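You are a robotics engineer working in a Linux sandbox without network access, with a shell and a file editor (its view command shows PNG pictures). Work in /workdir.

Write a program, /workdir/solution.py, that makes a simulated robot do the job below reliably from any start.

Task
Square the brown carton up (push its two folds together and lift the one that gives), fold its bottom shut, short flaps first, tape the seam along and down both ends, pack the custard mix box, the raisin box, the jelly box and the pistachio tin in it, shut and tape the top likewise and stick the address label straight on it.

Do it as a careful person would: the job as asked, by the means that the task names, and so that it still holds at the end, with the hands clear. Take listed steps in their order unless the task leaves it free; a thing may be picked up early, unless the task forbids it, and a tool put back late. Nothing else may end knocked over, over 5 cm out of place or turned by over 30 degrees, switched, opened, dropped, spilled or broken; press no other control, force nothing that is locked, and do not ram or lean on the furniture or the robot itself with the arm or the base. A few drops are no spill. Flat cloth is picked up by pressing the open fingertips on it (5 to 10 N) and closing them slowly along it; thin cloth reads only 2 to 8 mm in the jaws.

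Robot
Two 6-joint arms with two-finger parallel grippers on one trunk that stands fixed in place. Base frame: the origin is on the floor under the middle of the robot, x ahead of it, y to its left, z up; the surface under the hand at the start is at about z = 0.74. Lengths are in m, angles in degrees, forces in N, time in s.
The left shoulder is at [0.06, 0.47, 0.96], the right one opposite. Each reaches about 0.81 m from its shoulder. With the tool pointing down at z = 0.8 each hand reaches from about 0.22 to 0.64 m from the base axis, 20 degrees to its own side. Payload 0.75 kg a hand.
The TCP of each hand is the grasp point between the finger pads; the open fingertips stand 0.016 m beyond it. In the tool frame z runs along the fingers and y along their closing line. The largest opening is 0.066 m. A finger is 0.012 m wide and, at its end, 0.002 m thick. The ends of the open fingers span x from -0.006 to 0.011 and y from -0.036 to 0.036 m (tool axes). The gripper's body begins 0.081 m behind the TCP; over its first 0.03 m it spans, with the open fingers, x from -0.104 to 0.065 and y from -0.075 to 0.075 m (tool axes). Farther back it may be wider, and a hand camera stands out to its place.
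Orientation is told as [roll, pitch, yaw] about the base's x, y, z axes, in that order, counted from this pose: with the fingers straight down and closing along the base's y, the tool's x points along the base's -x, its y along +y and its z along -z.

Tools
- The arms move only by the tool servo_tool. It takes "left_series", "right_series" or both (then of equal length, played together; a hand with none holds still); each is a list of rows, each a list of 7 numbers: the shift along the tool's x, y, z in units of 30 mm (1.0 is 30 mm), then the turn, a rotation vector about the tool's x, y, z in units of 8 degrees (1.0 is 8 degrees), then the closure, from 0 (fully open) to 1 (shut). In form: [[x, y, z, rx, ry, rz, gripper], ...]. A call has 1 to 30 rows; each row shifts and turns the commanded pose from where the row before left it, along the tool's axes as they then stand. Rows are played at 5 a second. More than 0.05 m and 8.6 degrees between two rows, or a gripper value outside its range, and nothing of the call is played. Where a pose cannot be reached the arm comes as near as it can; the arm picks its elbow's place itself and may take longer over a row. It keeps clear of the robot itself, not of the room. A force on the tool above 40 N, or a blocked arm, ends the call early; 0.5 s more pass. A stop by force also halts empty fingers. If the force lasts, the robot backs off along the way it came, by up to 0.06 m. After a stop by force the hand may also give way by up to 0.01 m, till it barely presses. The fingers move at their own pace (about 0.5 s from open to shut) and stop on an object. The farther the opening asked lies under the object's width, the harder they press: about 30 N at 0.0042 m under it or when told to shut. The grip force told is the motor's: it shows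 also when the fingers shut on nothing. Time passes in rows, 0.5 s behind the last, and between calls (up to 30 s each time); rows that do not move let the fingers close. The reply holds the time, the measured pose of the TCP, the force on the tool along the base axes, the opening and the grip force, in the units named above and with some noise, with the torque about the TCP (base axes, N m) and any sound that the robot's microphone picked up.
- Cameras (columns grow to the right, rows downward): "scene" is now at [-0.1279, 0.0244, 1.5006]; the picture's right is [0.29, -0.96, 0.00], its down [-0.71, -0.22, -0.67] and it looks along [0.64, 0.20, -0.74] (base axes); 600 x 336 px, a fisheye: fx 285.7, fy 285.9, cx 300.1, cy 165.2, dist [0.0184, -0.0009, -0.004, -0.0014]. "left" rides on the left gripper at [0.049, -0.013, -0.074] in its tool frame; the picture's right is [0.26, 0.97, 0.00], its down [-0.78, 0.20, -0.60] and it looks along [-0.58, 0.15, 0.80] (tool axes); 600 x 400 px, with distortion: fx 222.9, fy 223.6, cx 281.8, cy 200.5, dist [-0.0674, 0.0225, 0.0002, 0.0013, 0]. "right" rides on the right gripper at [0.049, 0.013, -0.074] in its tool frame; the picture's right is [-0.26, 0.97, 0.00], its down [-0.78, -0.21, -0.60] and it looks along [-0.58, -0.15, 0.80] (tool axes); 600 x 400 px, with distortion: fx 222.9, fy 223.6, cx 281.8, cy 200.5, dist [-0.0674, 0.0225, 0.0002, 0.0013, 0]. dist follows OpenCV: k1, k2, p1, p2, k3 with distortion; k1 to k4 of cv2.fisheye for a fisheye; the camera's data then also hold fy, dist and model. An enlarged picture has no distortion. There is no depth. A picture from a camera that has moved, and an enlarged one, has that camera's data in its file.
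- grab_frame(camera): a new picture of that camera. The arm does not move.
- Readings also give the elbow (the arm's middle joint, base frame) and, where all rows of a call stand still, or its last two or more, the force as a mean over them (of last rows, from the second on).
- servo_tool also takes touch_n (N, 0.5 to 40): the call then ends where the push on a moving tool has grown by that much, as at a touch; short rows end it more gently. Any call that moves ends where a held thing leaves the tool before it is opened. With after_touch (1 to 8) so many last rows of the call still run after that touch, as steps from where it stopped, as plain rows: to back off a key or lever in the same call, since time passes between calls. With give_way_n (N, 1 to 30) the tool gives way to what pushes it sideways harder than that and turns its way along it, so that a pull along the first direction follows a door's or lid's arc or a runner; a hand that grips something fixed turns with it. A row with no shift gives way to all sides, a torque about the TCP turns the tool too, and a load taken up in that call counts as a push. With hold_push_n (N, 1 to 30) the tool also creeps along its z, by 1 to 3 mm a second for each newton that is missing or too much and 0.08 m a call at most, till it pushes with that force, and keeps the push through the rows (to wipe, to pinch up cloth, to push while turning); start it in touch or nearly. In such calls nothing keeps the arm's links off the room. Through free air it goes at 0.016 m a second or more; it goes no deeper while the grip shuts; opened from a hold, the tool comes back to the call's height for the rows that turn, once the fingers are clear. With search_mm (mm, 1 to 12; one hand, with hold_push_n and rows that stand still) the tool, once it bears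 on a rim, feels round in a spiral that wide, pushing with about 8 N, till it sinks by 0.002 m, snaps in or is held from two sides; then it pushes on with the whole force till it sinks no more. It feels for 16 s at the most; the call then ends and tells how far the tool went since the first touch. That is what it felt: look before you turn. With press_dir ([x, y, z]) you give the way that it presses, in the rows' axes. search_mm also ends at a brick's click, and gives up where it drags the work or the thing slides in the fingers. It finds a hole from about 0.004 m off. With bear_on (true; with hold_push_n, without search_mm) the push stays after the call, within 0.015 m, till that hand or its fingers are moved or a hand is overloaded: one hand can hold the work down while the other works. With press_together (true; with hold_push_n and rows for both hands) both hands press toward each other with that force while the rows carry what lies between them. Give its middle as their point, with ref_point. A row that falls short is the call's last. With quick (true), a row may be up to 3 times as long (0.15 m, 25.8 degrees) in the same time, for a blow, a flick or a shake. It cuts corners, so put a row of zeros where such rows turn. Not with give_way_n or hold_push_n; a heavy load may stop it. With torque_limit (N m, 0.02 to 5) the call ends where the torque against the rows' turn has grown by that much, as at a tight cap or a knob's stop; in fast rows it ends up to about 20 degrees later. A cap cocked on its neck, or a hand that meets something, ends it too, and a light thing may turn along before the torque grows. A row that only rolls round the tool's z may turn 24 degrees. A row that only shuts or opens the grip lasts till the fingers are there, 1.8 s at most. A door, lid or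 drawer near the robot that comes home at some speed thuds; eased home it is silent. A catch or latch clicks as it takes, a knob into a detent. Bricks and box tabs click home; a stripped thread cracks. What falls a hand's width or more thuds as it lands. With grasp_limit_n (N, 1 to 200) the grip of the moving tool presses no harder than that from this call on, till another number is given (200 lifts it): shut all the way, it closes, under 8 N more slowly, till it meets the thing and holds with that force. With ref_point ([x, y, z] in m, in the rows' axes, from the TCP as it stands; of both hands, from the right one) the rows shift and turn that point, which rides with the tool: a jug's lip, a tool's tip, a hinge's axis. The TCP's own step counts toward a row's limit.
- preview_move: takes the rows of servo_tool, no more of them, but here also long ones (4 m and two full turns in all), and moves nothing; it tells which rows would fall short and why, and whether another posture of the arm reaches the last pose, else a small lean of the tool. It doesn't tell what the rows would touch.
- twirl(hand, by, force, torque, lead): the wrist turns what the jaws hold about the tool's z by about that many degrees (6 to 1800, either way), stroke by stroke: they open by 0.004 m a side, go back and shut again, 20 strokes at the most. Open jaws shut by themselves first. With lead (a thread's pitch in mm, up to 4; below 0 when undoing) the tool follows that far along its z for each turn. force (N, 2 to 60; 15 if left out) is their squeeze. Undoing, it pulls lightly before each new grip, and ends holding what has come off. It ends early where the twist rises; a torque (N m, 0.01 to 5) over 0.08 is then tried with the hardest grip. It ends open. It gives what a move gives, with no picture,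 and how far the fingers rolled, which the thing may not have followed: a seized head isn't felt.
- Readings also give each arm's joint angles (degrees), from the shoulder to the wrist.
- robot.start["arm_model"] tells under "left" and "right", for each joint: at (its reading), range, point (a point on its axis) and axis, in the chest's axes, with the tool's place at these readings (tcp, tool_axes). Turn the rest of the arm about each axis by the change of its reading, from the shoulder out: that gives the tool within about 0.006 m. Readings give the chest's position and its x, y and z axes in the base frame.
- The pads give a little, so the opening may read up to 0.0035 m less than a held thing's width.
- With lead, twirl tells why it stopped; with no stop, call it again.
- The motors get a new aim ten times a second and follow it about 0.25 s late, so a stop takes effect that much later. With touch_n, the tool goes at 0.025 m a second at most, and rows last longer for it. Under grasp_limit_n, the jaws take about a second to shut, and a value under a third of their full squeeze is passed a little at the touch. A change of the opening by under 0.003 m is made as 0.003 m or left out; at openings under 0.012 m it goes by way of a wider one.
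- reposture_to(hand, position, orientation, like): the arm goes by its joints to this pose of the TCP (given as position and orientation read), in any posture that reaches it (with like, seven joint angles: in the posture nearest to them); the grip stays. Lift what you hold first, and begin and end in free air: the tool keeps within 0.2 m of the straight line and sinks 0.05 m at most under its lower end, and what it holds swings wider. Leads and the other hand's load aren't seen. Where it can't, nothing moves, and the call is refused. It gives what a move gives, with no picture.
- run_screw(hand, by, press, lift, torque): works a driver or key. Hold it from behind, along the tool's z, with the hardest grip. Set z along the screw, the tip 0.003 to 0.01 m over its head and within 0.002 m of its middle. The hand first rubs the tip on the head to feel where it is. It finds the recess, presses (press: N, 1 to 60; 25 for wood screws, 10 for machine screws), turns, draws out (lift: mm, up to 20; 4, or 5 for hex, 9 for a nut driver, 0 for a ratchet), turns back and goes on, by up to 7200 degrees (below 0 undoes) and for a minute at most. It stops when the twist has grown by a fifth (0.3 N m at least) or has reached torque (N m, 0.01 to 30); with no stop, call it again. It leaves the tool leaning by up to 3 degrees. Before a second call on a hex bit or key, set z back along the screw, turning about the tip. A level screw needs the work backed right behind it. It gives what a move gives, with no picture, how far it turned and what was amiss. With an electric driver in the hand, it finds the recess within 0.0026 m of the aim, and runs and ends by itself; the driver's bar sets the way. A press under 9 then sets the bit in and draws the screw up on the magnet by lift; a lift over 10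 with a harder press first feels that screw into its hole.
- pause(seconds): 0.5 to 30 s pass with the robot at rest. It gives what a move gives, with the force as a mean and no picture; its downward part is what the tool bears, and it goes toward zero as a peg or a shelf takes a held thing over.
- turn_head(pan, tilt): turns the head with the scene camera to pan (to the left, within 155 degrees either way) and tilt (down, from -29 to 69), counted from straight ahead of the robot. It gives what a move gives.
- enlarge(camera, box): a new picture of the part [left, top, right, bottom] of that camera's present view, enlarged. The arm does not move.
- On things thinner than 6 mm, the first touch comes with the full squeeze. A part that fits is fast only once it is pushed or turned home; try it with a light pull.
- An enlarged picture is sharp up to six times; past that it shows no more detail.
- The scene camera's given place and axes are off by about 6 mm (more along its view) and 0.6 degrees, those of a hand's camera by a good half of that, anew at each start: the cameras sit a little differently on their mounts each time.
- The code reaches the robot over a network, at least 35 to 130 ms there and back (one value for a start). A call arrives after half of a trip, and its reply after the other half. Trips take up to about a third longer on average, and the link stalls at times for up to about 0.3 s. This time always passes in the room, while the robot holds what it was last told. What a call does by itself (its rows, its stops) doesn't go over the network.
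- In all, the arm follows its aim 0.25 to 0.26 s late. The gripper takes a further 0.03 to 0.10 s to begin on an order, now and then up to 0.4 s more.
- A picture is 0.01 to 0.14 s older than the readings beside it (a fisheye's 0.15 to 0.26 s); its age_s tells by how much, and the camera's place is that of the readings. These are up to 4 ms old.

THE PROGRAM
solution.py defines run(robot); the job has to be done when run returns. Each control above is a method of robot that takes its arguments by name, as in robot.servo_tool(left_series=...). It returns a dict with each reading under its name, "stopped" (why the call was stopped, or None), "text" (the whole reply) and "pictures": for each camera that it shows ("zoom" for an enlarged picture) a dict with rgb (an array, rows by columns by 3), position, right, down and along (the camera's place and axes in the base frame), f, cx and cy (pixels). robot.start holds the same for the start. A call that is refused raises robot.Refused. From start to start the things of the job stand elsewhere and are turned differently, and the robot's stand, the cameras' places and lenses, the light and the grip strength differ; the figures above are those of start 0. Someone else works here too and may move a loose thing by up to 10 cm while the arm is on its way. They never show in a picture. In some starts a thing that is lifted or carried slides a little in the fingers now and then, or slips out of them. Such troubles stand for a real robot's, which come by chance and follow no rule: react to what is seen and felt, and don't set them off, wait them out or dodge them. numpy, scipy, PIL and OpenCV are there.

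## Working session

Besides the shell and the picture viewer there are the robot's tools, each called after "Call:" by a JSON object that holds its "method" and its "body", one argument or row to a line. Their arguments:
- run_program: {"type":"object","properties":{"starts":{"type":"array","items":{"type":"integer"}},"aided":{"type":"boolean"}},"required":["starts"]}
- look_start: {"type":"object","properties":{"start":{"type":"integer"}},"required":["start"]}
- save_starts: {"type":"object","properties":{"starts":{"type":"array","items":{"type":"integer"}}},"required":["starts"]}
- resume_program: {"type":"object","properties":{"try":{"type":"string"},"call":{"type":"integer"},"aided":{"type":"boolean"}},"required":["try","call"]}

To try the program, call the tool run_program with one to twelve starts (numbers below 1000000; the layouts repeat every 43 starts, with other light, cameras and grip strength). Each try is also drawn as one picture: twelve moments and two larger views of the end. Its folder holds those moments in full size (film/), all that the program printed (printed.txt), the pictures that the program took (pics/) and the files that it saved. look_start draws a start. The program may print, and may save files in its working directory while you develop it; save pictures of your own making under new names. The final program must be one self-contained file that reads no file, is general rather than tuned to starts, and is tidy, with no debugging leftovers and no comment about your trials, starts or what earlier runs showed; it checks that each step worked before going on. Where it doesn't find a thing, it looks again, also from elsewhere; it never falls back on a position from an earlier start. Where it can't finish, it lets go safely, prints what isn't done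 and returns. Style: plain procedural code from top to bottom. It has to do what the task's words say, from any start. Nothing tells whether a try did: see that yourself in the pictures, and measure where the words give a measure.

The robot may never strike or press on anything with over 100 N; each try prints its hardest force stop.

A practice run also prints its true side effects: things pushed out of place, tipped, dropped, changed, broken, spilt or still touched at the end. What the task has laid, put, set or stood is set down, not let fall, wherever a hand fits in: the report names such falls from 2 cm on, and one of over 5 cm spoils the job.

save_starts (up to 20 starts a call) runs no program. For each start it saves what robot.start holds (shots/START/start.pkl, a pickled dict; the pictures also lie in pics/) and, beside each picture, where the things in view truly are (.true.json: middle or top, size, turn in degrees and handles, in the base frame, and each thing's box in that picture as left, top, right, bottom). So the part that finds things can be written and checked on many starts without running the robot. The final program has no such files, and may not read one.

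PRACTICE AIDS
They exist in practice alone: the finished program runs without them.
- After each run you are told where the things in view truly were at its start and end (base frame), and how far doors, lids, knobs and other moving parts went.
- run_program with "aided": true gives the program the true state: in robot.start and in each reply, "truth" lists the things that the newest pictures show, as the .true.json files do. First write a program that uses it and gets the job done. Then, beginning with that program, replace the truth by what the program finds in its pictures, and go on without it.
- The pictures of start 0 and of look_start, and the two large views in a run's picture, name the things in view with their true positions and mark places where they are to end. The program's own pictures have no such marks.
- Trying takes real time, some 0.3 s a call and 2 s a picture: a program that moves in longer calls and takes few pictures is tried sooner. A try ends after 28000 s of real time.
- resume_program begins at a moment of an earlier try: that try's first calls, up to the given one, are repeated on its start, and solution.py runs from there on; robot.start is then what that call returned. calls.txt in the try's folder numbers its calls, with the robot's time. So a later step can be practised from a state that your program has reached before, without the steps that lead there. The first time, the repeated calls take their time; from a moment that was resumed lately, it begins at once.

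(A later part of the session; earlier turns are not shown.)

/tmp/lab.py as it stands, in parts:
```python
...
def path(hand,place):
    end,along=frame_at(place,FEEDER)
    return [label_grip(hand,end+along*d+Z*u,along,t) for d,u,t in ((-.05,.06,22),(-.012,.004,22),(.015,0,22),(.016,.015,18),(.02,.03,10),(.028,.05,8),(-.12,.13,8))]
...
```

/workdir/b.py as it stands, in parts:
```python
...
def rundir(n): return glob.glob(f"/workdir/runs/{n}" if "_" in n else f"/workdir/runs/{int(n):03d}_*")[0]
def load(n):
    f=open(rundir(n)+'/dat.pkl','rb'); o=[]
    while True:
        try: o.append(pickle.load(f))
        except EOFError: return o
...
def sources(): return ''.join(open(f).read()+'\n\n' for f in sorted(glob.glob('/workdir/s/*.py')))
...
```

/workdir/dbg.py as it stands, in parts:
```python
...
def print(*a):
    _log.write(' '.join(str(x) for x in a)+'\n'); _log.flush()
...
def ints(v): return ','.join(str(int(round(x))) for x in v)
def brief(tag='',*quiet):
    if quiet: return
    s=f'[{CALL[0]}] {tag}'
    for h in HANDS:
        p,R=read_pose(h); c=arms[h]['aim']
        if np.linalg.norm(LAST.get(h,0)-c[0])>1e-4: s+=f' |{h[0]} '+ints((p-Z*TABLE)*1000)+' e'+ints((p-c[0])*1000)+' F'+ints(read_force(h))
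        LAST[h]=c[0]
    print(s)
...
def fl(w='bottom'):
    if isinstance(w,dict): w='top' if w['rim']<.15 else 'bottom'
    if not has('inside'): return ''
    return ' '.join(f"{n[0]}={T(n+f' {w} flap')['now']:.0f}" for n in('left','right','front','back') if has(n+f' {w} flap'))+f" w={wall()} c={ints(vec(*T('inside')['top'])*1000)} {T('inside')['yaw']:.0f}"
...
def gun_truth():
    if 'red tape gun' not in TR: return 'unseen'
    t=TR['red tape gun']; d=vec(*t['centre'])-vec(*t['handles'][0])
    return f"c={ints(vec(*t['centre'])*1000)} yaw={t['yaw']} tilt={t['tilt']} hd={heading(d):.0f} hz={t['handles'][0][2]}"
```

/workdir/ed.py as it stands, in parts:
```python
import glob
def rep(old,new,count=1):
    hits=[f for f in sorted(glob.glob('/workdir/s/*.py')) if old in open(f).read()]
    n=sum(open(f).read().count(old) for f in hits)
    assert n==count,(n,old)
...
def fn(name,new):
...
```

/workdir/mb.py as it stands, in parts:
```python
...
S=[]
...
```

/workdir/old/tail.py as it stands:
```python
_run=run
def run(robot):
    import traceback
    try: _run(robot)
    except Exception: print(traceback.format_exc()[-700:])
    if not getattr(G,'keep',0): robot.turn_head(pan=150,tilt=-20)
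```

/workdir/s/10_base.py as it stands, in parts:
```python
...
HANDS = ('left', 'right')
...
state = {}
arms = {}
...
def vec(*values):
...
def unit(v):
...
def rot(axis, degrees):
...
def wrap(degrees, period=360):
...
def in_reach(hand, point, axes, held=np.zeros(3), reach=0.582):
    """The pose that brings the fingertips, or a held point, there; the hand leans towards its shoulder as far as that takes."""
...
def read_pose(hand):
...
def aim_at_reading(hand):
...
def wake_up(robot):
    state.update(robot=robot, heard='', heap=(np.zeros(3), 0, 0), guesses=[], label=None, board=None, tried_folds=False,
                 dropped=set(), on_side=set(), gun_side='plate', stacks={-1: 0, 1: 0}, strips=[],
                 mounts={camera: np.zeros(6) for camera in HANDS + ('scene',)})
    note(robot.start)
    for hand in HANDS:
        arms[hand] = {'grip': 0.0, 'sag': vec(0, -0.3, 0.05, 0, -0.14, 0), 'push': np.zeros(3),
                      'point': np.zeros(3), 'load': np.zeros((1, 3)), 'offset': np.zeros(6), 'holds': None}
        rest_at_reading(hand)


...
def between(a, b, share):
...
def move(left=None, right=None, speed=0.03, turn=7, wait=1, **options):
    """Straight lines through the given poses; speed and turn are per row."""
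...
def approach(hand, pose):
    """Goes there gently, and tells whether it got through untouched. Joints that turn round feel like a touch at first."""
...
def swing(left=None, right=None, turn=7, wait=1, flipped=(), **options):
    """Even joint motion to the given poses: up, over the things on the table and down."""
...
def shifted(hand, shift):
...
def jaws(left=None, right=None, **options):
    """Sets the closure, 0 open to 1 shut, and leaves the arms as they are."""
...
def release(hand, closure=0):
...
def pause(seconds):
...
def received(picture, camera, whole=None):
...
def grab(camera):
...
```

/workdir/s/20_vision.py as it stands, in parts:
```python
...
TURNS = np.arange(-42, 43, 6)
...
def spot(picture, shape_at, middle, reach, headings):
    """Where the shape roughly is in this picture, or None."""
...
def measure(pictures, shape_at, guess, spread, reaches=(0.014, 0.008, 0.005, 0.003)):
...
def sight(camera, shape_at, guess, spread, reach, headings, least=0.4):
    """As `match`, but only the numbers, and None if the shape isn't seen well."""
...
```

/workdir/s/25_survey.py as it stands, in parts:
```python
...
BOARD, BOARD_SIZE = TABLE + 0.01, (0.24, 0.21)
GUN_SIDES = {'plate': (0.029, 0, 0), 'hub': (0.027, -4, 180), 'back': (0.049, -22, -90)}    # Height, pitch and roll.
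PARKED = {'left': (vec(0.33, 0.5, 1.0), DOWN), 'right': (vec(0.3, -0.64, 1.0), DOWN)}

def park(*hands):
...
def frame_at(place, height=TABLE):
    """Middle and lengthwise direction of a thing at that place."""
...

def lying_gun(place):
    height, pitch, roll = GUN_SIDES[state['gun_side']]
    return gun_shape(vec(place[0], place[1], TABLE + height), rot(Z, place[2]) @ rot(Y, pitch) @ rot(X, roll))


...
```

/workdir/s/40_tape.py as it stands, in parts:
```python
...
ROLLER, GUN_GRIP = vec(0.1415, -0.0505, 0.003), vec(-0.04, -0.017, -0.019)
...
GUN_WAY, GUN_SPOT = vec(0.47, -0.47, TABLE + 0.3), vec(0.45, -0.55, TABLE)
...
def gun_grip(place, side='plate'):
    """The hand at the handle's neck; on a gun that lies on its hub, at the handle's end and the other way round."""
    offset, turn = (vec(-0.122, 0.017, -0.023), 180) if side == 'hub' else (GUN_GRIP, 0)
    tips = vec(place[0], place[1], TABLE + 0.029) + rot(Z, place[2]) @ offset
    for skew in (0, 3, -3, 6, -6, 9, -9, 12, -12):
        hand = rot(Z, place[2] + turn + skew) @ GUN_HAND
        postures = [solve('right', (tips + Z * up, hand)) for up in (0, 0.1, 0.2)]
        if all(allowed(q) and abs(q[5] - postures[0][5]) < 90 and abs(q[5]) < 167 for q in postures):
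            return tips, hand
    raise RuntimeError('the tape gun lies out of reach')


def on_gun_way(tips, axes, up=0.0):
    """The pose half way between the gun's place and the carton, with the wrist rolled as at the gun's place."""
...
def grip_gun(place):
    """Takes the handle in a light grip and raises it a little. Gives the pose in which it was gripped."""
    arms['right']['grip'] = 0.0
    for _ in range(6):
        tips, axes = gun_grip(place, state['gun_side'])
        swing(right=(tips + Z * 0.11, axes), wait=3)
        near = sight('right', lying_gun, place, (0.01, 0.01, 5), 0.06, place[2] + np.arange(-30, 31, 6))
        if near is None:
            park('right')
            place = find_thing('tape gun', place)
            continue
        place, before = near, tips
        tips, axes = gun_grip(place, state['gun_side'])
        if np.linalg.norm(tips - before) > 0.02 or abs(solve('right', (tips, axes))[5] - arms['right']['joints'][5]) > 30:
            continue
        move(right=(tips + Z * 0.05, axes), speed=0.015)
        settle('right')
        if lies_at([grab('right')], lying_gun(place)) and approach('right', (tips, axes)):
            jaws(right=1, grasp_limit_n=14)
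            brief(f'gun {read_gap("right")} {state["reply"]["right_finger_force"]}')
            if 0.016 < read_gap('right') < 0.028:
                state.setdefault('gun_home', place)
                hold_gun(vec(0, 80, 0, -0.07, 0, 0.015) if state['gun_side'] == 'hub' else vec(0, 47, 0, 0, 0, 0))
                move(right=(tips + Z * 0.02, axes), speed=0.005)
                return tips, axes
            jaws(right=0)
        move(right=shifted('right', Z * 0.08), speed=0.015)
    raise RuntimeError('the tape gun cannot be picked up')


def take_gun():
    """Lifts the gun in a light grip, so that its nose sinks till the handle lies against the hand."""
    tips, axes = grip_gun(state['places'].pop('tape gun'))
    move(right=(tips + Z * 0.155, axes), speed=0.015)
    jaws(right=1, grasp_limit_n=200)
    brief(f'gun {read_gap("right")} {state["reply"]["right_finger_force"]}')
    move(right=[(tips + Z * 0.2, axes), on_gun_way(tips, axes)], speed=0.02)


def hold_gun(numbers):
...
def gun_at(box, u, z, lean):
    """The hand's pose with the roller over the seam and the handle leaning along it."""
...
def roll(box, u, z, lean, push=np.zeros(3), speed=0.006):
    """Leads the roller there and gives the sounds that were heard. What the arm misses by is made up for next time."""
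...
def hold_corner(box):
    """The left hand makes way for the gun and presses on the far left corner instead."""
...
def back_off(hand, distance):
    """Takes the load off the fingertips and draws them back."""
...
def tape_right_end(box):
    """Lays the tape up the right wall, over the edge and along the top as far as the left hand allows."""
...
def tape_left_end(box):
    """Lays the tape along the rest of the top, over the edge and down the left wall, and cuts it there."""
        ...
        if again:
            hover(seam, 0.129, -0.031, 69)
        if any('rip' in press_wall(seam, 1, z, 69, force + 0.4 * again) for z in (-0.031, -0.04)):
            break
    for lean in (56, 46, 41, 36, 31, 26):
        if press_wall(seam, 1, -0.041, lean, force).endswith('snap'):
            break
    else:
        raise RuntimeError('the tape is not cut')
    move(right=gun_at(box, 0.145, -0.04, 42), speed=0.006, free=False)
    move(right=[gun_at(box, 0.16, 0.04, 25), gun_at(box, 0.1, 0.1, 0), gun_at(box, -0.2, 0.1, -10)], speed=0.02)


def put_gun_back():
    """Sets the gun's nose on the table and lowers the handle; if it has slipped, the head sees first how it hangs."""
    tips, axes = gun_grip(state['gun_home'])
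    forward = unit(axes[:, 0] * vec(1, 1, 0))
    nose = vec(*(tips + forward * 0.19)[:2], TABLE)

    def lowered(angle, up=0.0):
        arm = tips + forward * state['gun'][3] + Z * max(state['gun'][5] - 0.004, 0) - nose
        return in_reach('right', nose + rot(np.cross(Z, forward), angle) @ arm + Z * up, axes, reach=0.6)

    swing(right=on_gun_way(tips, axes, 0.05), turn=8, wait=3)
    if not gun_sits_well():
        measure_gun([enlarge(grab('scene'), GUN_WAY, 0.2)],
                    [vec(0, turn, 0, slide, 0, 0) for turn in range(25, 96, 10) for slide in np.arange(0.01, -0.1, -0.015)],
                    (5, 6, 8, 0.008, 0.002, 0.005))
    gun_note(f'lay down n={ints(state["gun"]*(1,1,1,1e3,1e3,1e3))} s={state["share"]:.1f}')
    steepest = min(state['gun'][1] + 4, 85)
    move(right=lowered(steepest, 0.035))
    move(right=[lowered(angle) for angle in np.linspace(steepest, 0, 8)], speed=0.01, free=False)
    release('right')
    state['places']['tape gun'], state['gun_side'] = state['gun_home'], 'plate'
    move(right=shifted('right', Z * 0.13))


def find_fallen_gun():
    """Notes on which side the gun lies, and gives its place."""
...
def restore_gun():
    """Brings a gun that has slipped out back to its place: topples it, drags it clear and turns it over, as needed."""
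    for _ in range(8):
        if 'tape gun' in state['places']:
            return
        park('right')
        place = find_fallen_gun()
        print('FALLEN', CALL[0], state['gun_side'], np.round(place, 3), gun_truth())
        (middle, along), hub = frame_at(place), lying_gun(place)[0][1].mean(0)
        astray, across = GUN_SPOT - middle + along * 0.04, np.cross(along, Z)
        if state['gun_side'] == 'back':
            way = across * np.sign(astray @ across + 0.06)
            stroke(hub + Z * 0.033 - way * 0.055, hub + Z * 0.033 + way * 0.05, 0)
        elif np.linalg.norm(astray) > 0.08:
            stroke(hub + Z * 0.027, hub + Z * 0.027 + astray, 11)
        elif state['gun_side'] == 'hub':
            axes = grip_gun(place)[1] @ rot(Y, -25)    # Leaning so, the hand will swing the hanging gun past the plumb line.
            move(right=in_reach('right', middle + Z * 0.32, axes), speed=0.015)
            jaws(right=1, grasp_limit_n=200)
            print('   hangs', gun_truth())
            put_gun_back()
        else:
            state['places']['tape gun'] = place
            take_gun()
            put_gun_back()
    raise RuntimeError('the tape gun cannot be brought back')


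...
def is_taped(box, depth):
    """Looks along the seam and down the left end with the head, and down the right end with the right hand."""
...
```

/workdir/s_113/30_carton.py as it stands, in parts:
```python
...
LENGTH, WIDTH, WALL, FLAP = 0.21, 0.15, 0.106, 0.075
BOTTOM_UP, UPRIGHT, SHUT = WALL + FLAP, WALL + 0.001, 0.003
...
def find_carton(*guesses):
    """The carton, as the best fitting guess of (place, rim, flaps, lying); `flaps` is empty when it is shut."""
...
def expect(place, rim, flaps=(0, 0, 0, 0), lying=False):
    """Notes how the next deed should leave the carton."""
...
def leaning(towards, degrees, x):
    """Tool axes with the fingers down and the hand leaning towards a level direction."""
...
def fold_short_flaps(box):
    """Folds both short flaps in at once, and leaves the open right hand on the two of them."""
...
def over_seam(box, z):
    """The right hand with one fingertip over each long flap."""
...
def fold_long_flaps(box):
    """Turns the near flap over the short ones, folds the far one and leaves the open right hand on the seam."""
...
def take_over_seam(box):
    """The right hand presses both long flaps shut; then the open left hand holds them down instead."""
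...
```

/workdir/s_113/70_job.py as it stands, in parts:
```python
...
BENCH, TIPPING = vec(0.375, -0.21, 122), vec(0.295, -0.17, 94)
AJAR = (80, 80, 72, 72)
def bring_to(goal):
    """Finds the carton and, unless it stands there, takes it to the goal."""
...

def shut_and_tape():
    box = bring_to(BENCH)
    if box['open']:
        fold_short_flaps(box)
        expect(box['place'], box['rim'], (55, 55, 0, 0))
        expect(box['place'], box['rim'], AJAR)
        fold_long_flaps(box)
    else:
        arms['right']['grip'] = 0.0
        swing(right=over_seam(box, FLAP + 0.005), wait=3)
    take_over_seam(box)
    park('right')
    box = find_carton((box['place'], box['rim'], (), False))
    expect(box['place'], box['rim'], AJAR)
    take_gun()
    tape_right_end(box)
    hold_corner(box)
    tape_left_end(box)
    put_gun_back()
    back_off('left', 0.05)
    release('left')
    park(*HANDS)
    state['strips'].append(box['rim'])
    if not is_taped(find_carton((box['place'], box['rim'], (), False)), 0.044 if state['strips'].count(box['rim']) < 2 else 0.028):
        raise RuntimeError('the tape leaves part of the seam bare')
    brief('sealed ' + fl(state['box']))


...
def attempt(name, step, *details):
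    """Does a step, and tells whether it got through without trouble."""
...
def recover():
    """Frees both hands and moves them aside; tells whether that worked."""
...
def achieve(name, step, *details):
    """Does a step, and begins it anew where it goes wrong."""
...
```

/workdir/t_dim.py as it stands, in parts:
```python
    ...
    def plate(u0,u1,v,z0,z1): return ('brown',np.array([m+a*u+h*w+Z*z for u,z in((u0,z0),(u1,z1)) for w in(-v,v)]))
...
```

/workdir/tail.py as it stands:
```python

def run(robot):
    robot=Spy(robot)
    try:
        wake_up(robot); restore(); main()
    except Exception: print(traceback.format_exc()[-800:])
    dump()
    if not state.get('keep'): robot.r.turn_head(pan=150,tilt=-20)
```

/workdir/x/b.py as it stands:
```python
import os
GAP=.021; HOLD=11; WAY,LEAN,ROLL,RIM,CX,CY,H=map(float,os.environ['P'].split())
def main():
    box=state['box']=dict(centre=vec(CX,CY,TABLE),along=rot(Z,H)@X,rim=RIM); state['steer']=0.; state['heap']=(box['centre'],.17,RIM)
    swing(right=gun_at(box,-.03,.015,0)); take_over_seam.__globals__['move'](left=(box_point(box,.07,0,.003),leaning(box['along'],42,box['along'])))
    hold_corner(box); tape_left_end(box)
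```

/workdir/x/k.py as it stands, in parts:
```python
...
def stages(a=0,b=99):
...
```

Call:
{"method": "resume_program", "body": {
  "try": "114_start5",
  "call": 72,
  "aided": true
}}

```text
start 5: the program ran to its end; ended at 229 s after 47 calls; force stops 0; side effects: none; picture: runs/117_start5/film.png
truly, at the start (base frame, m): brown carton middle [0.412, -0.14, 0.742], turned -74.0 degrees; custard mix box middle [0.325, 0.15, 0.771], turned -103.0 degrees; brown carton inside top [0.366, -0.152, 0.818], turned -74.0 degrees; raisin box middle [0.429, 0.115, 0.765], turned -103.0 degrees; jelly box middle [0.462, 0.231, 0.764], turned -19.0 degrees; pistachio tin middle [0.359, 0.27, 0.771], turned -106.0 degrees; address label middle [0.594, 0.128, 0.815], turned -79.0 degrees; brown carton left bottom flap middle [0.319, -0.134, 0.748], turned to 0.0 degrees (shut 90.0, open 0.0); brown carton left wall middle [0.403, -0.111, 0.748], turned to 2.0 degrees (shut 90.0, open 0.0); brown carton front bottom flap middle [0.324, -0.164, 0.742], turned to 0.0 degrees (shut 90.0, open 0.0); brown carton back bottom flap middle [0.364, -0.309, 0.751], turned to 0.0 degrees (shut 90.0, open 0.0); brown carton back wall middle [0.452, -0.284, 0.751], turned to 178.0 degrees (shut 90.0, open 0.0); brown carton left top flap middle [0.488, -0.087, 0.748], turned to 0.0 degrees (shut 90.0, open 0.0); brown carton front top flap middle [0.5, -0.115, 0.742], turned to 0.0 degrees (shut 90.0, open 0.0); brown carton back top flap middle [0.54, -0.26, 0.751], turned to 0.0 degrees (shut 90.0, open 0.0); goods board middle [0.398, 0.187, 0.745], turned -106.0 degrees
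truly, at the end (base frame, m): brown carton middle [0.432, -0.11, 0.742], turned -85.0 degrees; custard mix box middle [0.325, 0.15, 0.771], turned -103.0 degrees; brown carton inside top [0.385, -0.115, 0.818], turned -85.0 degrees; raisin box middle [0.429, 0.115, 0.765], turned -103.0 degrees; jelly box middle [0.462, 0.231, 0.764], turned -19.0 degrees; pistachio tin middle [0.359, 0.27, 0.771], turned -106.0 degrees; address label middle [0.594, 0.128, 0.815], turned -79.0 degrees; red tape gun middle [0.485, -0.579, 0.769], turned -1.0 degrees; goods board middle [0.398, 0.187, 0.745], turned -106.0 degrees; brown carton right bottom flap middle [0.362, -0.298, 0.744], turned to 0.1 degrees (shut 90.0, open 0.0)
truly, parts that move: brown carton left bottom flap turns from 90 (shut) to 0 (open) degrees: 0 at the start, 0 to 0.2 on the way, 0.2 at the end; brown carton left wall turns from 90 (shut) to 0 (open) degrees: 2 at the start, 2 to 2 on the way, 2 at the end; brown carton front bottom flap turns from 90 (shut) to 0 (open) degrees: 0 at the start, 0 to 0.2 on the way, 0.2 at the end; brown carton back bottom flap turns from 90 (shut) to 0 (open) degrees: 0 at the start, 0 to 0.3 on the way, 0.3 at the end; brown carton back wall turns from 90 (shut) to 0 (open) degrees: 178 at the start, 178 to 178 on the way, 178 at the end; brown carton left top flap turns from 90 (shut) to 0 (open) degrees: 0 at the start, 0 to 0.1 on the way, 0.1 at the end; brown carton front top flap turns from 90 (shut) to 0 (open) degrees: 0 at the start, 0 to 0.3 on the way, 0.3 at the end; brown carton back top flap turns from 90 (shut) to 0 (open) degrees: 0 at the start, 0 to 0.1 on the way, 0.1 at the end
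```

```bash
cd /workdir && grep -v 'seen\|lies' runs/116_start0/log.txt | cut -c1-200; echo; cut -c1-200 runs/117_start5/log.txt; grep seen runs/116_start0/log.txt | head -12
```

```text
FALLEN 9 back [ 0.379 -0.47   3.56 ] c=378,-467,789 yaw=3.0 tilt=90 hd=4 hz=0.772
FALLEN 24 back [  0.376  -0.544 340.269] c=376,-541,789 yaw=-20.0 tilt=90 hd=-20 hz=0.772
FALLEN 39 back [  0.358  -0.624 337.723] c=358,-621,789 yaw=-22.0 tilt=90 hd=-22 hz=0.772
FALLEN 54 back [ 0.38  -0.566  6.652] c=379,-563,789 yaw=7.0 tilt=90 hd=7 hz=0.772
FALLEN 69 back [  0.386  -0.644 353.06 ] c=385,-640,789 yaw=-7.0 tilt=90 hd=-7 hz=0.772
FALLEN 84 back [ 0.389 -0.582 18.102] c=387,-579,789 yaw=18.0 tilt=90 hd=18 hz=0.772
FALLEN 99 back [  0.403  -0.653 351.404] c=402,-650,789 yaw=-9.0 tilt=90 hd=-9 hz=0.772
FALLEN 114 back [ 0.41  -0.589 16.731] c=407,-586,789 yaw=17.0 tilt=90 hd=17 hz=0.772
(SAVEDS,key=lambda e:np.abs(e[0]-key).sum())[1]; wake_up(robot); restore(); main()
                                                                                                                                                                                               ~~~~^^
  File "solution.py", line 2297, in main
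    print(achieve('restore',restore_gun)); park('right'); grab('scene'); print('END',gun_truth(),state['gun_home'])
          ~~~~~~~^^^^^^^^^^^^^^^^^^^^^^^
  File "solution.py", line 2182, in achieve
    if attempt(name, step, *details):
       ~~~~~~~^^^^^^^^^^^^^^^^^^^^^^
  File "solution.py", line 2150, in attempt
    print(f'TROUBLE [{CALL[0]}] {name}: {trouble}', where())
                                                    ^^^^^
NameError: name 'where' is not defined


[3] seen 1 scene 311,-402 [27.8] 0.27 40
[5] seen 2 scene 331,-438 [28.8] 0.59 87
[7] seen 3 scene 307,-387 [48.] 0.21 31
[9] seen 4 scene 331,-438 [28.8] 0.60 88
FALLEN 9 hub [ 0.331 -0.438 28.769] c=329,-436,767 yaw=30.0 tilt=176 hd=20 hz=0.761
[18] seen 5 scene 471,-460 [-1.8] 0.36 57
[20] seen 6 scene 479,-497 [0.7] 0.65 98
[22] seen 7 scene 321,-442 [160.8] 0.16 18
[24] seen 8 scene 479,-497 [0.7] 0.65 99
FALLEN 24 hub [ 0.479 -0.497  0.659] c=475,-495,767 yaw=1.0 tilt=176 hd=-9 hz=0.761
[26] seen 9 right 476,-492 [1.5] 0.63 98
  lies [-0.2 -0.1] 0.58 87
[32] gun 0.022 14.7 |l 322,502,263 e-2,2,5 F1,-1,0 |r 352,-478,4 e-1,1,-2 F2,0,1
   hangs c=479,-517,924 yaw=169.0 tilt=88 hd=-104 hz=1.017
[39] seen 10 scene 492,69952 [ 1.5 -0.1  0.   0. ] 0.00 0
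[39] lay down n=0,70,2,-89,1,21 s=0.3 true=-306,160,-11 dR=-4,-2,-2 c=392,-190
True
END c=485,-579,769 yaw=-1.0 tilt=0 hd=9 hz=0.769 [ 0.4714 -0.5811 -1.4818]
[3] seen 1 scene 390,-476 [350.8] 0.21 30
[5] seen 2 scene 400,-505 [-1.9] 0.13 18
[7] seen 3 scene 379,-470 [3.6] 0.61 54
[9] seen 4 scene 379,-470 [3.6] 0.59 53
[18] seen 5 scene 400,-555 [331.9] 0.18 24
[20] seen 6 scene 399,-571 [344.2] 0.09 11
[22] seen 7 scene 378,-546 [340.2] 0.65 41
[24] seen 8 scene 376,-544 [340.3] 0.72 46
[33] seen 9 scene 371,-630 [329.2] 0.20 27
[35] seen 10 scene 350,-660 [330.3] 0.21 34
[37] seen 11 scene 358,-624 [337.7] 0.80 55
[39] seen 12 scene 358,-624 [337.7] 0.79 55
```

View /workdir/runs/116_start0/film.png

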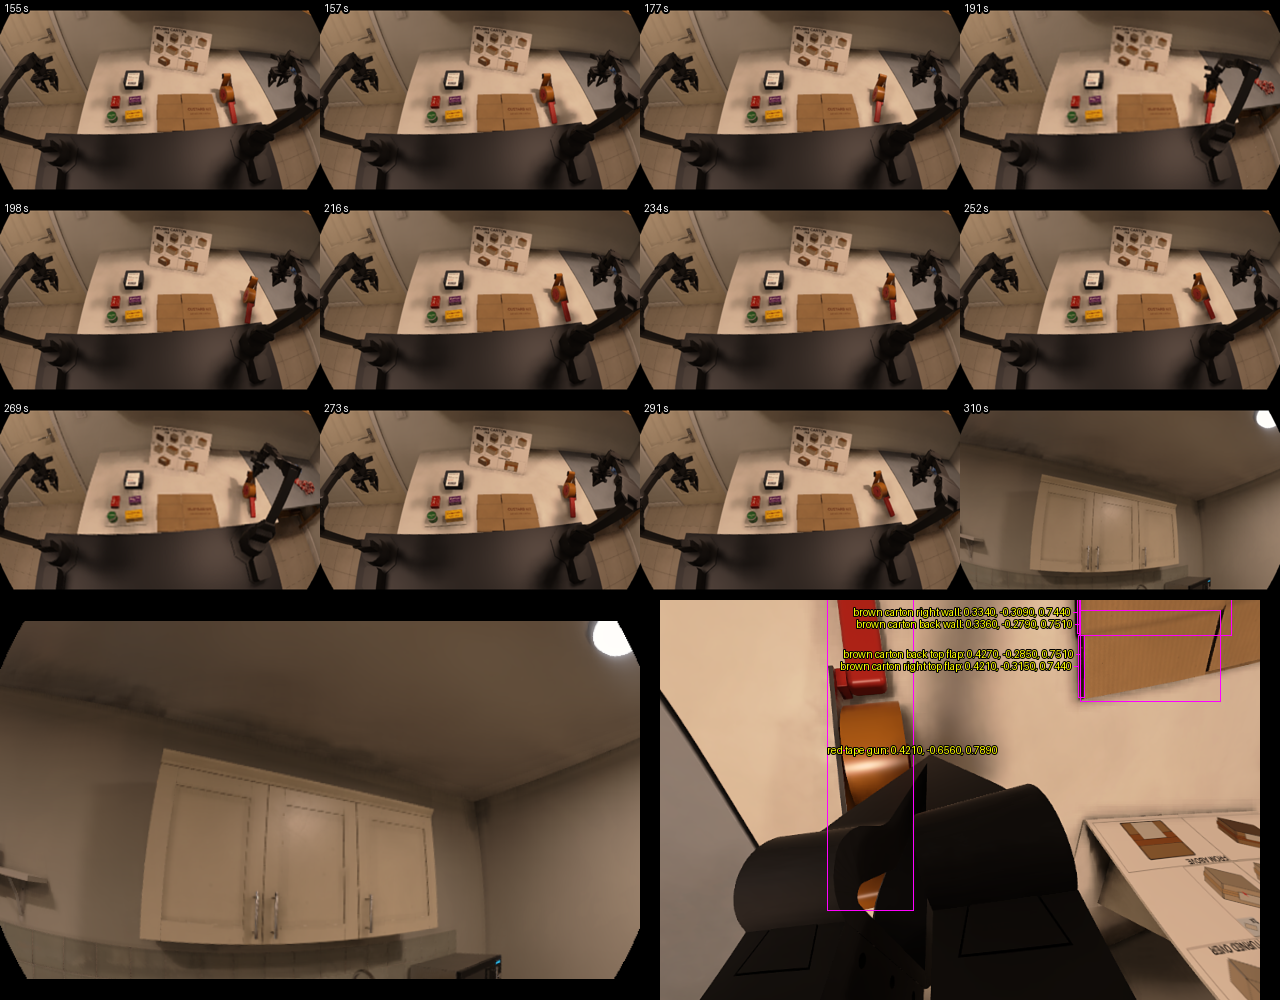

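```bash
cd /workdir && cat > /tmp/e.py <<'E'
from ed import *
rep("""        (middle, along), hub = frame_at(place), lying_gun(place)[0][1].mean(0)
        astray, across = GUN_SPOT - middle + along * 0.04, np.cross(along, Z)
        if state['gun_side'] == 'back':
            way = across * np.sign(astray @ across + 0.06)
            stroke(hub + Z * 0.033 - way * 0.055, hub + Z * 0.033 + way * 0.05, 0)
        elif np.linalg.norm(astray) > 0.08:
            stroke(hub + Z * 0.027, hub + Z * 0.027 + astray, 11)
""","""        (middle, along), reel = frame_at(place), lying_gun(place)[0][1]
        top = vec(*reel.mean(0)[:2], reel[:, 2].max())
        astray, across = GUN_SPOT - middle + along * 0.04, np.cross(along, Z)
        if state['gun_side'] == 'back':
            way = across * np.sign(astray @ across + 0.06)
            stroke(top + way * 0.008, way * 0.08, 6)
        elif np.linalg.norm(astray) > 0.08:
            stroke(top, astray, 11)
""")
fn('stroke','''
def stroke(start, shift, force):
    """Presses the right hand's shut fingertips on a point and draws them along."""
    def tips(point, up=0.0):
        return in_reach('right', point + Z * up, leaning(unit(X - Y), 22, -X))

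    arms['right']['grip'] = 1.0
    swing(right=tips(start, 0.09))
    approach('right', tips(start, 0.008))
    for point in (start, start + shift):
        move(right=tips(point), speed=0.008, free=False, push={'right': -Z * force})
    move(right=tips(start + shift, 0.1), speed=0.015)
''')
E
PYTHONPATH=.:$PYTHONPATH python3 /tmp/e.py; ./mb.py k,g2 114_start0:72 114_start3:70 114_start11:90 114_start8:110 114_start5:72 114_start16:74 114_start8:91 110_start61:192 >/dev/null
```

```text
(no output)
```

Call:
{"method": "resume_program", "body": {
  "try": "114_start0",
  "call": 72,
  "aided": true
}}

```text
start 0: the program ran to its end; ended at 244 s after 61 calls; force stops 0; side effects: none; picture: runs/118_start0/film.png
truly, at the start (base frame, m): custard mix box middle [0.314, 0.103, 0.771], turned -85.0 degrees; brown carton inside top [0.299, -0.126, 0.818], turned -94.0 degrees; raisin box middle [0.425, 0.102, 0.765], turned -85.0 degrees; jelly box middle [0.421, 0.222, 0.764], turned -1.0 degrees; pistachio tin middle [0.31, 0.228, 0.771], turned -88.0 degrees; address label middle [0.557, 0.116, 0.815], turned -94.0 degrees; brown carton left wall middle [0.348, -0.099, 0.748], turned to 2.0 degrees (shut 90.0, open 0.0); brown carton left bottom flap middle [0.26, -0.093, 0.748], turned to 0.0 degrees (shut 90.0, open 0.0); brown carton front bottom flap middle [0.255, -0.123, 0.742], turned to 0.0 degrees (shut 90.0, open 0.0); brown carton left top flap middle [0.435, -0.105, 0.748], turned to 0.0 degrees (shut 90.0, open 0.0); goods board middle [0.373, 0.16, 0.745], turned -88.0 degrees; brown carton front top flap middle [0.437, -0.135, 0.742], turned to 0.0 degrees (shut 90.0, open 0.0); label feeder middle [0.583, 0.114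, 0.777], turned -94.0 degrees; brown carton back wall middle [0.336, -0.279, 0.751], turned to 178.0 degrees (shut 90.0, open 0.0); brown carton back bottom flap middle [0.244, -0.272, 0.751], turned to 0.0 degrees (shut 90.0, open 0.0); brown carton back top flap middle [0.427, -0.285, 0.751], turned to 0.0 degrees (shut 90.0, open 0.0)
truly, at the end (base frame, m): custard mix box middle [0.314, 0.103, 0.771], turned -85.0 degrees; raisin box middle [0.425, 0.102, 0.765], turned -85.0 degrees; jelly box middle [0.421, 0.222, 0.764], turned -1.0 degrees; pistachio tin middle [0.31, 0.228, 0.771], turned -88.0 degrees; red tape gun middle [0.498, -0.556, 0.769], turned -2.0 degrees; brown carton right wall middle [0.334, -0.309, 0.744], turned to 2.0 degrees (shut 90.0, open 0.0); goods board middle [0.373, 0.16, 0.745], turned -88.0 degrees; brown carton right top flap middle [0.421, -0.315, 0.744], turned to -0.0 degrees (shut 90.0, open 0.0)
truly, parts that move: brown carton left wall turns from 90 (shut) to 0 (open) degrees: 2 at the start, 2 to 2 on the way, 2 at the end; brown carton left bottom flap turns from 90 (shut) to 0 (open) degrees: 0 at the start, 0 to 0 on the way, 0 at the end; brown carton front bottom flap turns from 90 (shut) to 0 (open) degrees: 0 at the start, 0 to 0 on the way, 0 at the end; brown carton left top flap turns from 90 (shut) to 0 (open) degrees: 0 at the start, 0 to 0 on the way, 0 at the end; brown carton front top flap turns from 90 (shut) to 0 (open) degrees: 0 at the start, 0 to 0 on the way, 0 at the end; brown carton back wall turns from 90 (shut) to 0 (open) degrees: 178 at the start, 178 to 178 on the way, 178 at the end; brown carton back bottom flap turns from 90 (shut) to 0 (open) degrees: 0 at the start, 0 to 0 on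 the way, 0 at the end; brown carton back top flap turns from 90 (shut) to 0 (open) degrees: 0 at the start, 0 to 0 on the way, 0 at the end
```

Call:
{"method": "resume_program", "body": {
  "try": "114_start8",
  "call": 110,
  "aided": true
}}

```text
start 8: the program ran to its end; ended at 435 s after 175 calls; force stops 0; side effects: none; picture: runs/119_start8/film.png
truly, at the start (base frame, m): brown carton middle [0.468, -0.031, 0.742], turned -76.0 degrees; custard mix box middle [0.509, 0.286, 0.771], turned 63.0 degrees; brown carton inside top [0.422, -0.042, 0.818], turned -76.0 degrees; raisin box middle [0.417, 0.346, 0.765], turned 63.0 degrees; jelly box middle [0.356, 0.242, 0.764], turned 147.0 degrees; pistachio tin middle [0.446, 0.178, 0.771], turned 60.0 degrees; address label middle [0.648, 0.207, 0.815], turned -75.0 degrees; goods board middle [0.43, 0.269, 0.745], turned 60.0 degrees; brown carton left bottom flap middle [0.376, -0.022, 0.748], turned to 0.0 degrees (shut 90.0, open 0.0); brown carton front bottom flap middle [0.379, -0.052, 0.742], turned to 0.0 degrees (shut 90.0, open 0.0); brown carton back bottom flap middle [0.414, -0.198, 0.751], turned to 0.0 degrees (shut 90.0, open 0.0); brown carton left wall middle [0.461, -0.002, 0.748], turned to 2.0 degrees (shut 90.0, open 0.0); brown carton back wall middle [0.503, -0.177, 0.751], turned to 178.0 degrees (shut 90.0, open 0.0); label feeder middle [0.674, 0.213, 0.777], turned -75.0 degrees; brown carton left top flap middle [0.546, 0.019, 0.748], turned to 0.0 degrees (shut 90.0, open 0.0); brown carton front top flap middle [0.557, -0.01, 0.742], turned to 0.0 degrees (shut 90.0, open 0.0)
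truly, at the end (base frame, m): brown carton middle [0.467, -0.03, 0.742], turned -77.0 degrees; custard mix box middle [0.509, 0.286, 0.771], turned 63.0 degrees; raisin box middle [0.417, 0.346, 0.765], turned 63.0 degrees; jelly box middle [0.356, 0.242, 0.764], turned 147.0 degrees; pistachio tin middle [0.446, 0.178, 0.771], turned 60.0 degrees; address label middle [0.648, 0.207, 0.815], turned -75.0 degrees; red tape gun middle [0.424, -0.528, 0.769], turned 163.0 degrees; goods board middle [0.43, 0.269, 0.745], turned 60.0 degrees
truly, parts that move: brown carton left bottom flap turns from 90 (shut) to 0 (open) degrees: 0 at the start, 0 to 0 on the way, 0 at the end; brown carton front bottom flap turns from 90 (shut) to 0 (open) degrees: 0 at the start, 0 to 0.2 on the way, 0.2 at the end; brown carton back bottom flap turns from 90 (shut) to 0 (open) degrees: 0 at the start, 0 to 0.4 on the way, 0.4 at the end; brown carton left wall turns from 90 (shut) to 0 (open) degrees: 2 at the start, 2 to 2 on the way, 2 at the end; brown carton back wall turns from 90 (shut) to 0 (open) degrees: 178 at the start, 178 to 178 on the way, 178 at the end; brown carton left top flap turns from 90 (shut) to 0 (open) degrees: 0 at the start, 0 to 0.2 on the way, 0.2 at the end; brown carton front top flap turns from 90 (shut) to 0 (open) degrees: 0 at the start, -0.1 to 0 on the way, -0.1 at the end; brown carton back top flap turns from 90 (shut) to 0 (open) degrees: 0 at the start, 0 to 0.2 on the way, 0.2 at the end
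```

```bash
cd /workdir && for r in 118 119; do grep -v 'seen\|lies' runs/${r}_*/log.txt | cut -c1-200; echo; done
```

```text
FALLEN 9 back [ 0.379 -0.47   3.562] c=378,-467,789 yaw=3.0 tilt=90 hd=4 hz=0.772
FALLEN 24 plate [  0.376  -0.545 350.611] c=376,-546,769 yaw=-9.0 tilt=0 hd=1 hz=0.769
FALLEN 39 plate [  0.487  -0.562 349.799] c=487,-563,769 yaw=-10.0 tilt=0 hd=0 hz=0.769
[47] gun 0.0244 11.7 |l 324,495,266 e-1,-1,4 F0,0,0 |r 444,-569,9 e-1,1,-1 F1,-1,4
[50] gun 0.0218 29.5 |r 443,-573,163 e-2,-2,-2 F1,-1,-7
[53] lay down n=1,48,2,2,0,3 s=0.5 true=-257,331,52 dR=0,-1,-2 c=294,-201
True
END c=498,-556,769 yaw=-2.0 tilt=0 hd=8 hz=0.769 [ 0.4913 -0.5588 -2.3012]

FALLEN 9 hub [  0.661  -0.618 157.677] c=661,-613,767 yaw=159.0 tilt=176 hd=147 hz=0.761
False
END c=424,-528,769 yaw=163.0 tilt=180 hd=152 hz=0.769 [ 0.5563 -0.4824  3.0053]
```

```bash
cd /workdir && grep -v '^  lies' runs/119_*/log.txt | cut -c1-200 | head -40
```

```text
[3] seen 1 scene 658,-607 [141.] 0.30 31
[5] seen 2 scene 660,-618 [157.5] 0.55 52
[7] seen 3 scene 691,-611 [139.9] 0.23 19
[9] seen 4 scene 661,-618 [157.7] 0.59 55
FALLEN 9 hub [  0.661  -0.618 157.677] c=661,-613,767 yaw=159.0 tilt=176 hd=147 hz=0.761
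[19] seen 5 scene 420,-522 [141.5] 0.23 31
[21] seen 6 scene 419,-531 [160.1] 0.39 51
[23] seen 7 scene 460,-528 [143.7] 0.20 20
[25] seen 8 scene 419,-531 [160.1] 0.39 51
[28] seen 9 scene 419,-531 [160.1] 0.38 50
TROUBLE [31] restore: the tape gun is not to be seen find:675<find_fallen_gun:1639<restore_gun:1661<attempt:2148
[45] seen 10 scene 420,-522 [141.5] 0.24 33
[47] seen 11 scene 419,-531 [160.1] 0.38 50
[49] seen 12 scene 460,-529 [143.7] 0.21 21
[51] seen 13 scene 419,-531 [160.1] 0.38 50
[54] seen 14 scene 419,-531 [160.1] 0.39 51
[56] seen 15 right 419,-528 [161.9] 0.48 55
TROUBLE [57] restore: the tape gun is not to be seen find:675<find_fallen_gun:1639<restore_gun:1661<attempt:2148
[71] seen 16 scene 420,-522 [141.5] 0.23 31
[73] seen 17 scene 419,-531 [160.1] 0.38 50
[75] seen 18 scene 460,-528 [143.7] 0.20 20
[77] seen 19 scene 419,-531 [160.1] 0.38 50
[80] seen 20 scene 419,-531 [160.1] 0.38 50
[82] seen 21 right 420,-528 [162.] 0.50 56
TROUBLE [83] restore: the tape gun is not to be seen find:675<find_fallen_gun:1639<restore_gun:1661<attempt:2148
[97] seen 22 scene 420,-522 [141.5] 0.23 31
[99] seen 23 scene 419,-531 [160.1] 0.40 52
[101] seen 24 scene 460,-528 [143.7] 0.21 21
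[103] seen 25 scene 419,-531 [160.1] 0.39 51
[106] seen 26 scene 419,-531 [160.1] 0.39 51
[108] seen 27 right 419,-528 [161.9] 0.48 55
TROUBLE [109] restore: the tape gun is not to be seen find:675<find_fallen_gun:1639<restore_gun:1661<attempt:2148
[123] seen 28 scene 420,-522 [141.5] 0.23 31
[125] seen 29 scene 419,-531 [160.1] 0.39 51
[127] seen 30 scene 460,-528 [143.7] 0.21 21
[129] seen 31 scene 419,-531 [160.1] 0.39 51
[132] seen 32 scene 419,-531 [160.1] 0.39 51
[134] seen 33 right 420,-528 [162.] 0.47 53
TROUBLE [135] restore: the tape gun is not to be seen find:675<find_fallen_gun:1639<restore_gun:1661<attempt:2148
[149] seen 34 scene 420,-522 [141.5] 0.23 32
```

```bash
cd /workdir && cat > gl.py <<'E'
import sys,pickle,glob,json,cv2,numpy as np
sys.path.insert(0,'/workdir'); import b
exec(b.sources())
def seen(*a): pass
def load_pic(f):
    d=json.load(open(f[:-4]+'.json')); d['rgb']=cv2.imread(f)[...,::-1].copy()
    for k in('position','right','down','along'): d[k]=np.array(d[k])
    return d
def pairs(run):
    d=b.load(run)[-1]; state.update(d[4]); whole=None; out=[]
    for f in sorted(glob.glob(b.rundir(run)+'/pics/*.png')):
        if f.endswith('scene.png'): whole=received(load_pic(f),'scene')
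        elif f.endswith('zoom.png') and whole is not None: out.append((f,whole,received(load_pic(f),'scene',whole)))
    return out
E
cat > /tmp/t1.py <<'E'
exec(open('/workdir/gl.py').read())
ims=[]
for run,idx in (('117',(1,5)),('119',(1,5)),('118',(4,8))):
  P=pairs(run)
  for i in idx:
    f,whole,zoom=P[i]; s=''; ims.append(cv2.resize(zoom['rgb'],(330,330)))
    for side,g in (('plate',(0.029,0,0)),('h4',(0.027,-4,180)),('h2',(0.028,-2,180)),('h0',(0.029,0,180)),('back',(0.049,-22,-90))):
        GUN_SIDES[side]=g; state['gun_side']=side
        p=spot(whole,lying_gun,vec(.45,-.55,0),0.35,range(0,360,10)); r=measure([zoom],lying_gun,p,(.01,.01,5))
        s+=f' {side} {r[1]:.2f}'
    print(f[-30:],s)
cv2.imwrite('/workdir/v/m.png',np.vstack([np.hstack(ims[:3]),np.hstack(ims[3:])])[...,::-1])
E
python3 /tmp/t1.py
```

```text
s/117_start5/pics/096_zoom.png  plate 0.26 h4 0.59 h2 0.61 h0 0.60 back 0.23
s/117_start5/pics/113_zoom.png  plate 0.35 h4 0.65 h2 0.47 h0 0.41 back 0.19
s/119_start8/pics/141_zoom.png  plate 0.34 h4 0.55 h2 0.39 h0 0.48 back 0.23
s/119_start8/pics/158_zoom.png  plate 0.23 h4 0.39 h2 0.41 h0 0.51 back 0.21
s/118_start0/pics/112_zoom.png  plate 0.74 h4 0.32 h2 0.31 h0 0.30 back 0.34
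s/118_start0/pics/128_zoom.png  plate 0.69 h4 0.29 h2 0.31 h0 0.32 back 0.38
```

View /workdir/v/m.png

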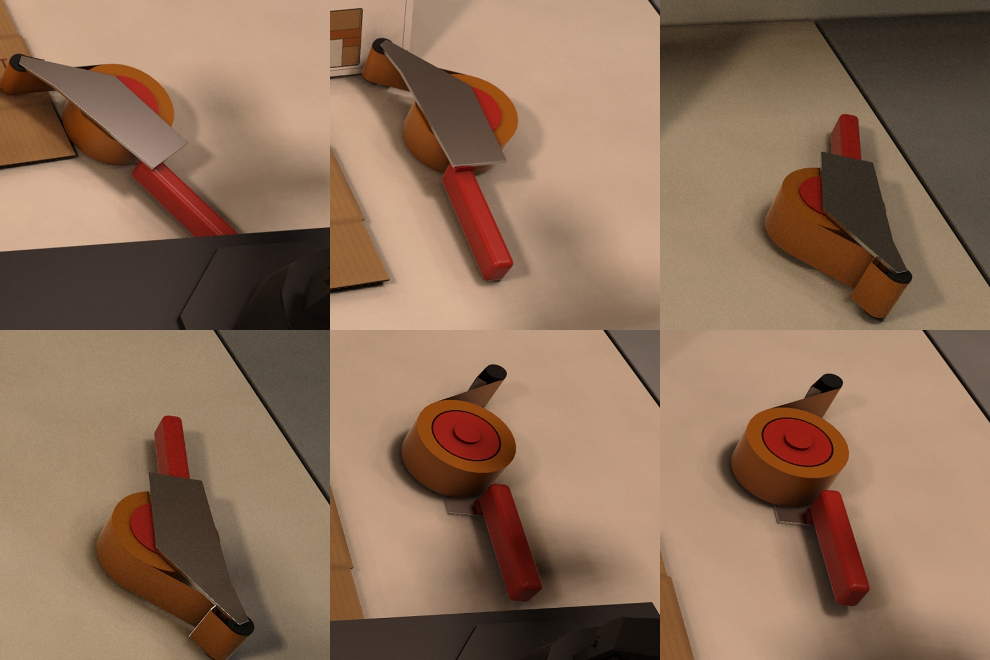

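```bash
cd /workdir && cat > /tmp/e.py <<'E'
from ed import *
rep("""GUN_SIDES = {'plate': (0.029, 0, 0), 'hub': (0.027, -4, 180), 'back': (0.049, -22, -90)}    # Height, pitch and roll.
""","""GUN_SIDES = {'plate': (0.029, 0, 0), 'hub': (0.029, 0, 180), 'hub and handle': (0.027, -4, 180), 'back': (0.049, -22, -90)}
""")
rep("""def lying_gun(place):
""","""def lying_gun(place):
    \"\"\"The gun as it lies on its plate, or as it has fallen.\"\"\"
""")
rep("if side == 'hub' else (GUN_GRIP, 0)","if 'hub' in side else (GUN_GRIP, 0)")
rep("""                state.setdefault('gun_home', place)
                hold_gun(vec(0, 80, 0, -0.07, 0, 0.015) if state['gun_side'] == 'hub' else vec(0, 47, 0, 0, 0, 0))
""","""                state.setdefault('gun_home', place)
                state['places'].pop('tape gun', None)
                hold_gun(vec(0, 80, 0, -0.07, 0, 0.015) if 'hub' in state['gun_side'] else vec(0, 47, 0, 0, 0, 0))
""")
rep("grip_gun(state['places'].pop('tape gun'))","grip_gun(state['places']['tape gun'])")
rep("""    state['places']['tape gun'], state['gun_side'] = state['gun_home'], 'plate'
    move(right=shifted('right', Z * 0.13))
""","""    move(right=shifted('right', Z * 0.13), wait=3)
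    state['gun_side'] = 'plate'
    place = sight('right', lying_gun, state['gun_home'], (0.01, 0.01, 5), 0.06, state['gun_home'][2] + TURNS, 0.5)
    if place is None or not is_home(place):
        raise RuntimeError('the tape gun has not come to lie in its place')
    state['places']['tape gun'] = place


def is_home(place):
    return np.linalg.norm((place - state['gun_home'])[:2]) < 0.035 and abs(wrap(place[2] - state['gun_home'][2])) < 20
""")
fn('restore_gun','''
def right_fallen_gun():
    """Where the gun has slipped out, topples it, drags it clear and turns it over till it lies ready on its plate."""
    for _ in range(8):
        if 'tape gun' in state['places']:
            return
        park('right')
        place = find_fallen_gun()
        print('FALLEN', CALL[0], state['gun_side'], np.round(place, 3), gun_truth())
        (middle, along), reel = frame_at(place), lying_gun(place)[0][1]
        top = vec(*reel.mean(0)[:2], reel[:, 2].max())
        astray, across = GUN_SPOT - middle + along * 0.04, np.cross(along, Z)
        if state['gun_side'] == 'back':
            way = across * np.sign(astray @ across + 0.06)
            stroke(top + way * 0.008, way * 0.08, 6)
        elif np.linalg.norm(astray) > 0.08 and not is_home(place):
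            stroke(top, astray, 11)
        elif 'hub' in state['gun_side']:
            axes = grip_gun(place)[1] @ rot(Y, -25)    # Leaning so, the hand will swing the hanging gun past the plumb line.
            move(right=in_reach('right', middle + Z * 0.32, axes), speed=0.015)
            jaws(right=1, grasp_limit_n=200)
            print('   hangs', gun_truth())
            put_gun_back()
        else:
            state['places']['tape gun'] = place
    raise RuntimeError('the tape gun cannot be righted')
''')
rep("""        raise RuntimeError('the tape is not cut')
""","""        raise RuntimeError('the tape is not cut')
    state['strips'].append(box['rim'])
    state['fresh_tape'] = True
""")
rep("strips=[],","strips=[], fresh_tape=False,")
fn('shut_and_tape','''
def shut_flaps():
    """Folds the flaps, and leaves the left hand holding them down."""
    box = bring_to(BENCH)
    if box['open']:
        fold_short_flaps(box)
        expect(box['place'], box['rim'], (55, 55, 0, 0))
        expect(box['place'], box['rim'], AJAR)
        fold_long_flaps(box)
    else:
        arms['right']['grip'] = 0.0
        swing(right=over_seam(box, FLAP + 0.005), wait=3)
    take_over_seam(box)
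    park('right')
    box = find_carton((box['place'], box['rim'], (), False))
    expect(box['place'], box['rim'], AJAR)
    return box


def shut_and_tape():
    right_fallen_gun()
    if not state['fresh_tape']:
        box = shut_flaps()
        take_gun()
        tape_right_end(box)
        hold_corner(box)
        tape_left_end(box)
        put_gun_back()
        back_off('left', 0.05)
        release('left')
    elif not is_home(state['places']['tape gun']):
        take_gun()
        put_gun_back()
    park(*HANDS)
    box = find_carton((state['box']['place'], state['box']['rim'], (), False))
    state['fresh_tape'] = False
    if not is_taped(box, 0.044 if state['strips'].count(box['rim']) < 2 else 0.028):
        raise RuntimeError('the tape leaves part of the seam bare')
    brief('sealed ' + fl(state['box']))
''')
E
PYTHONPATH=.:$PYTHONPATH python3 /tmp/e.py
cat > x/drop.py <<'E'
def tidy():
    right_fallen_gun()
    if not is_home(state['places']['tape gun']): take_gun(); put_gun_back()
def drop_once(rng,box):
    take_gun()
    tips,axes=gun_grip(state['gun_home'])
    legs=[((tips+Z*0.2,axes),on_gun_way(tips,axes)),(on_gun_way(tips,axes),gun_at(box,-0.21,0.03,-20)),(gun_at(box,-0.21,0.03,-20),gun_at(box,-0.15,-0.04,-55)),
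          (gun_at(box,-0.2,0.1,-10),on_gun_way(tips,axes,0.05)),(on_gun_way(tips,axes,0.05),(tips+Z*0.2,axes))]
    k=rng.integers(5); s=rng.uniform(0,0.9); a,b=legs[k]
    swing(right=between(a,b,s),turn=8,wait=1)
    arms['right']['grip']=0.56
    try: move(right=between(a,b,s+0.1),speed=0.02,wait=3)
    except RuntimeError: pass
    at=ints(read_pose('right')[0]*1000)
    release('right'); pause(2); aim_at_reading('right'); move(right=shifted('right',Z*0.03)); park('right'); TR.pop('red tape gun'); grab('scene')
    print(f'DROP [{CALL[0]}] leg {k} {s:.1f} tips {at} ->', gun_truth())
def main():
    stages(0,3); state['keep']=False
    achieve('stand',bring_to,BENCH); box=state['box']
    rng=np.random.default_rng(int(state['places']['tape gun'][0]*1e6))
    for k in range(4):
        if not attempt('drop',drop_once,rng,dict(box,rim=(BOTTOM_UP,UPRIGHT)[rng.integers(2)])): recover()
        if 'red tape gun' not in TR: return
        ok=False
        for _ in range(3):
            ok=attempt('tidy',tidy)
            if ok or not recover(): break
        print('TIDY',CALL[0],ok,gun_truth(),np.round(state['gun_home'],3),fl(box))
        if not ok: return
E
./b.py k,drop
```

```text
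(no output)
```

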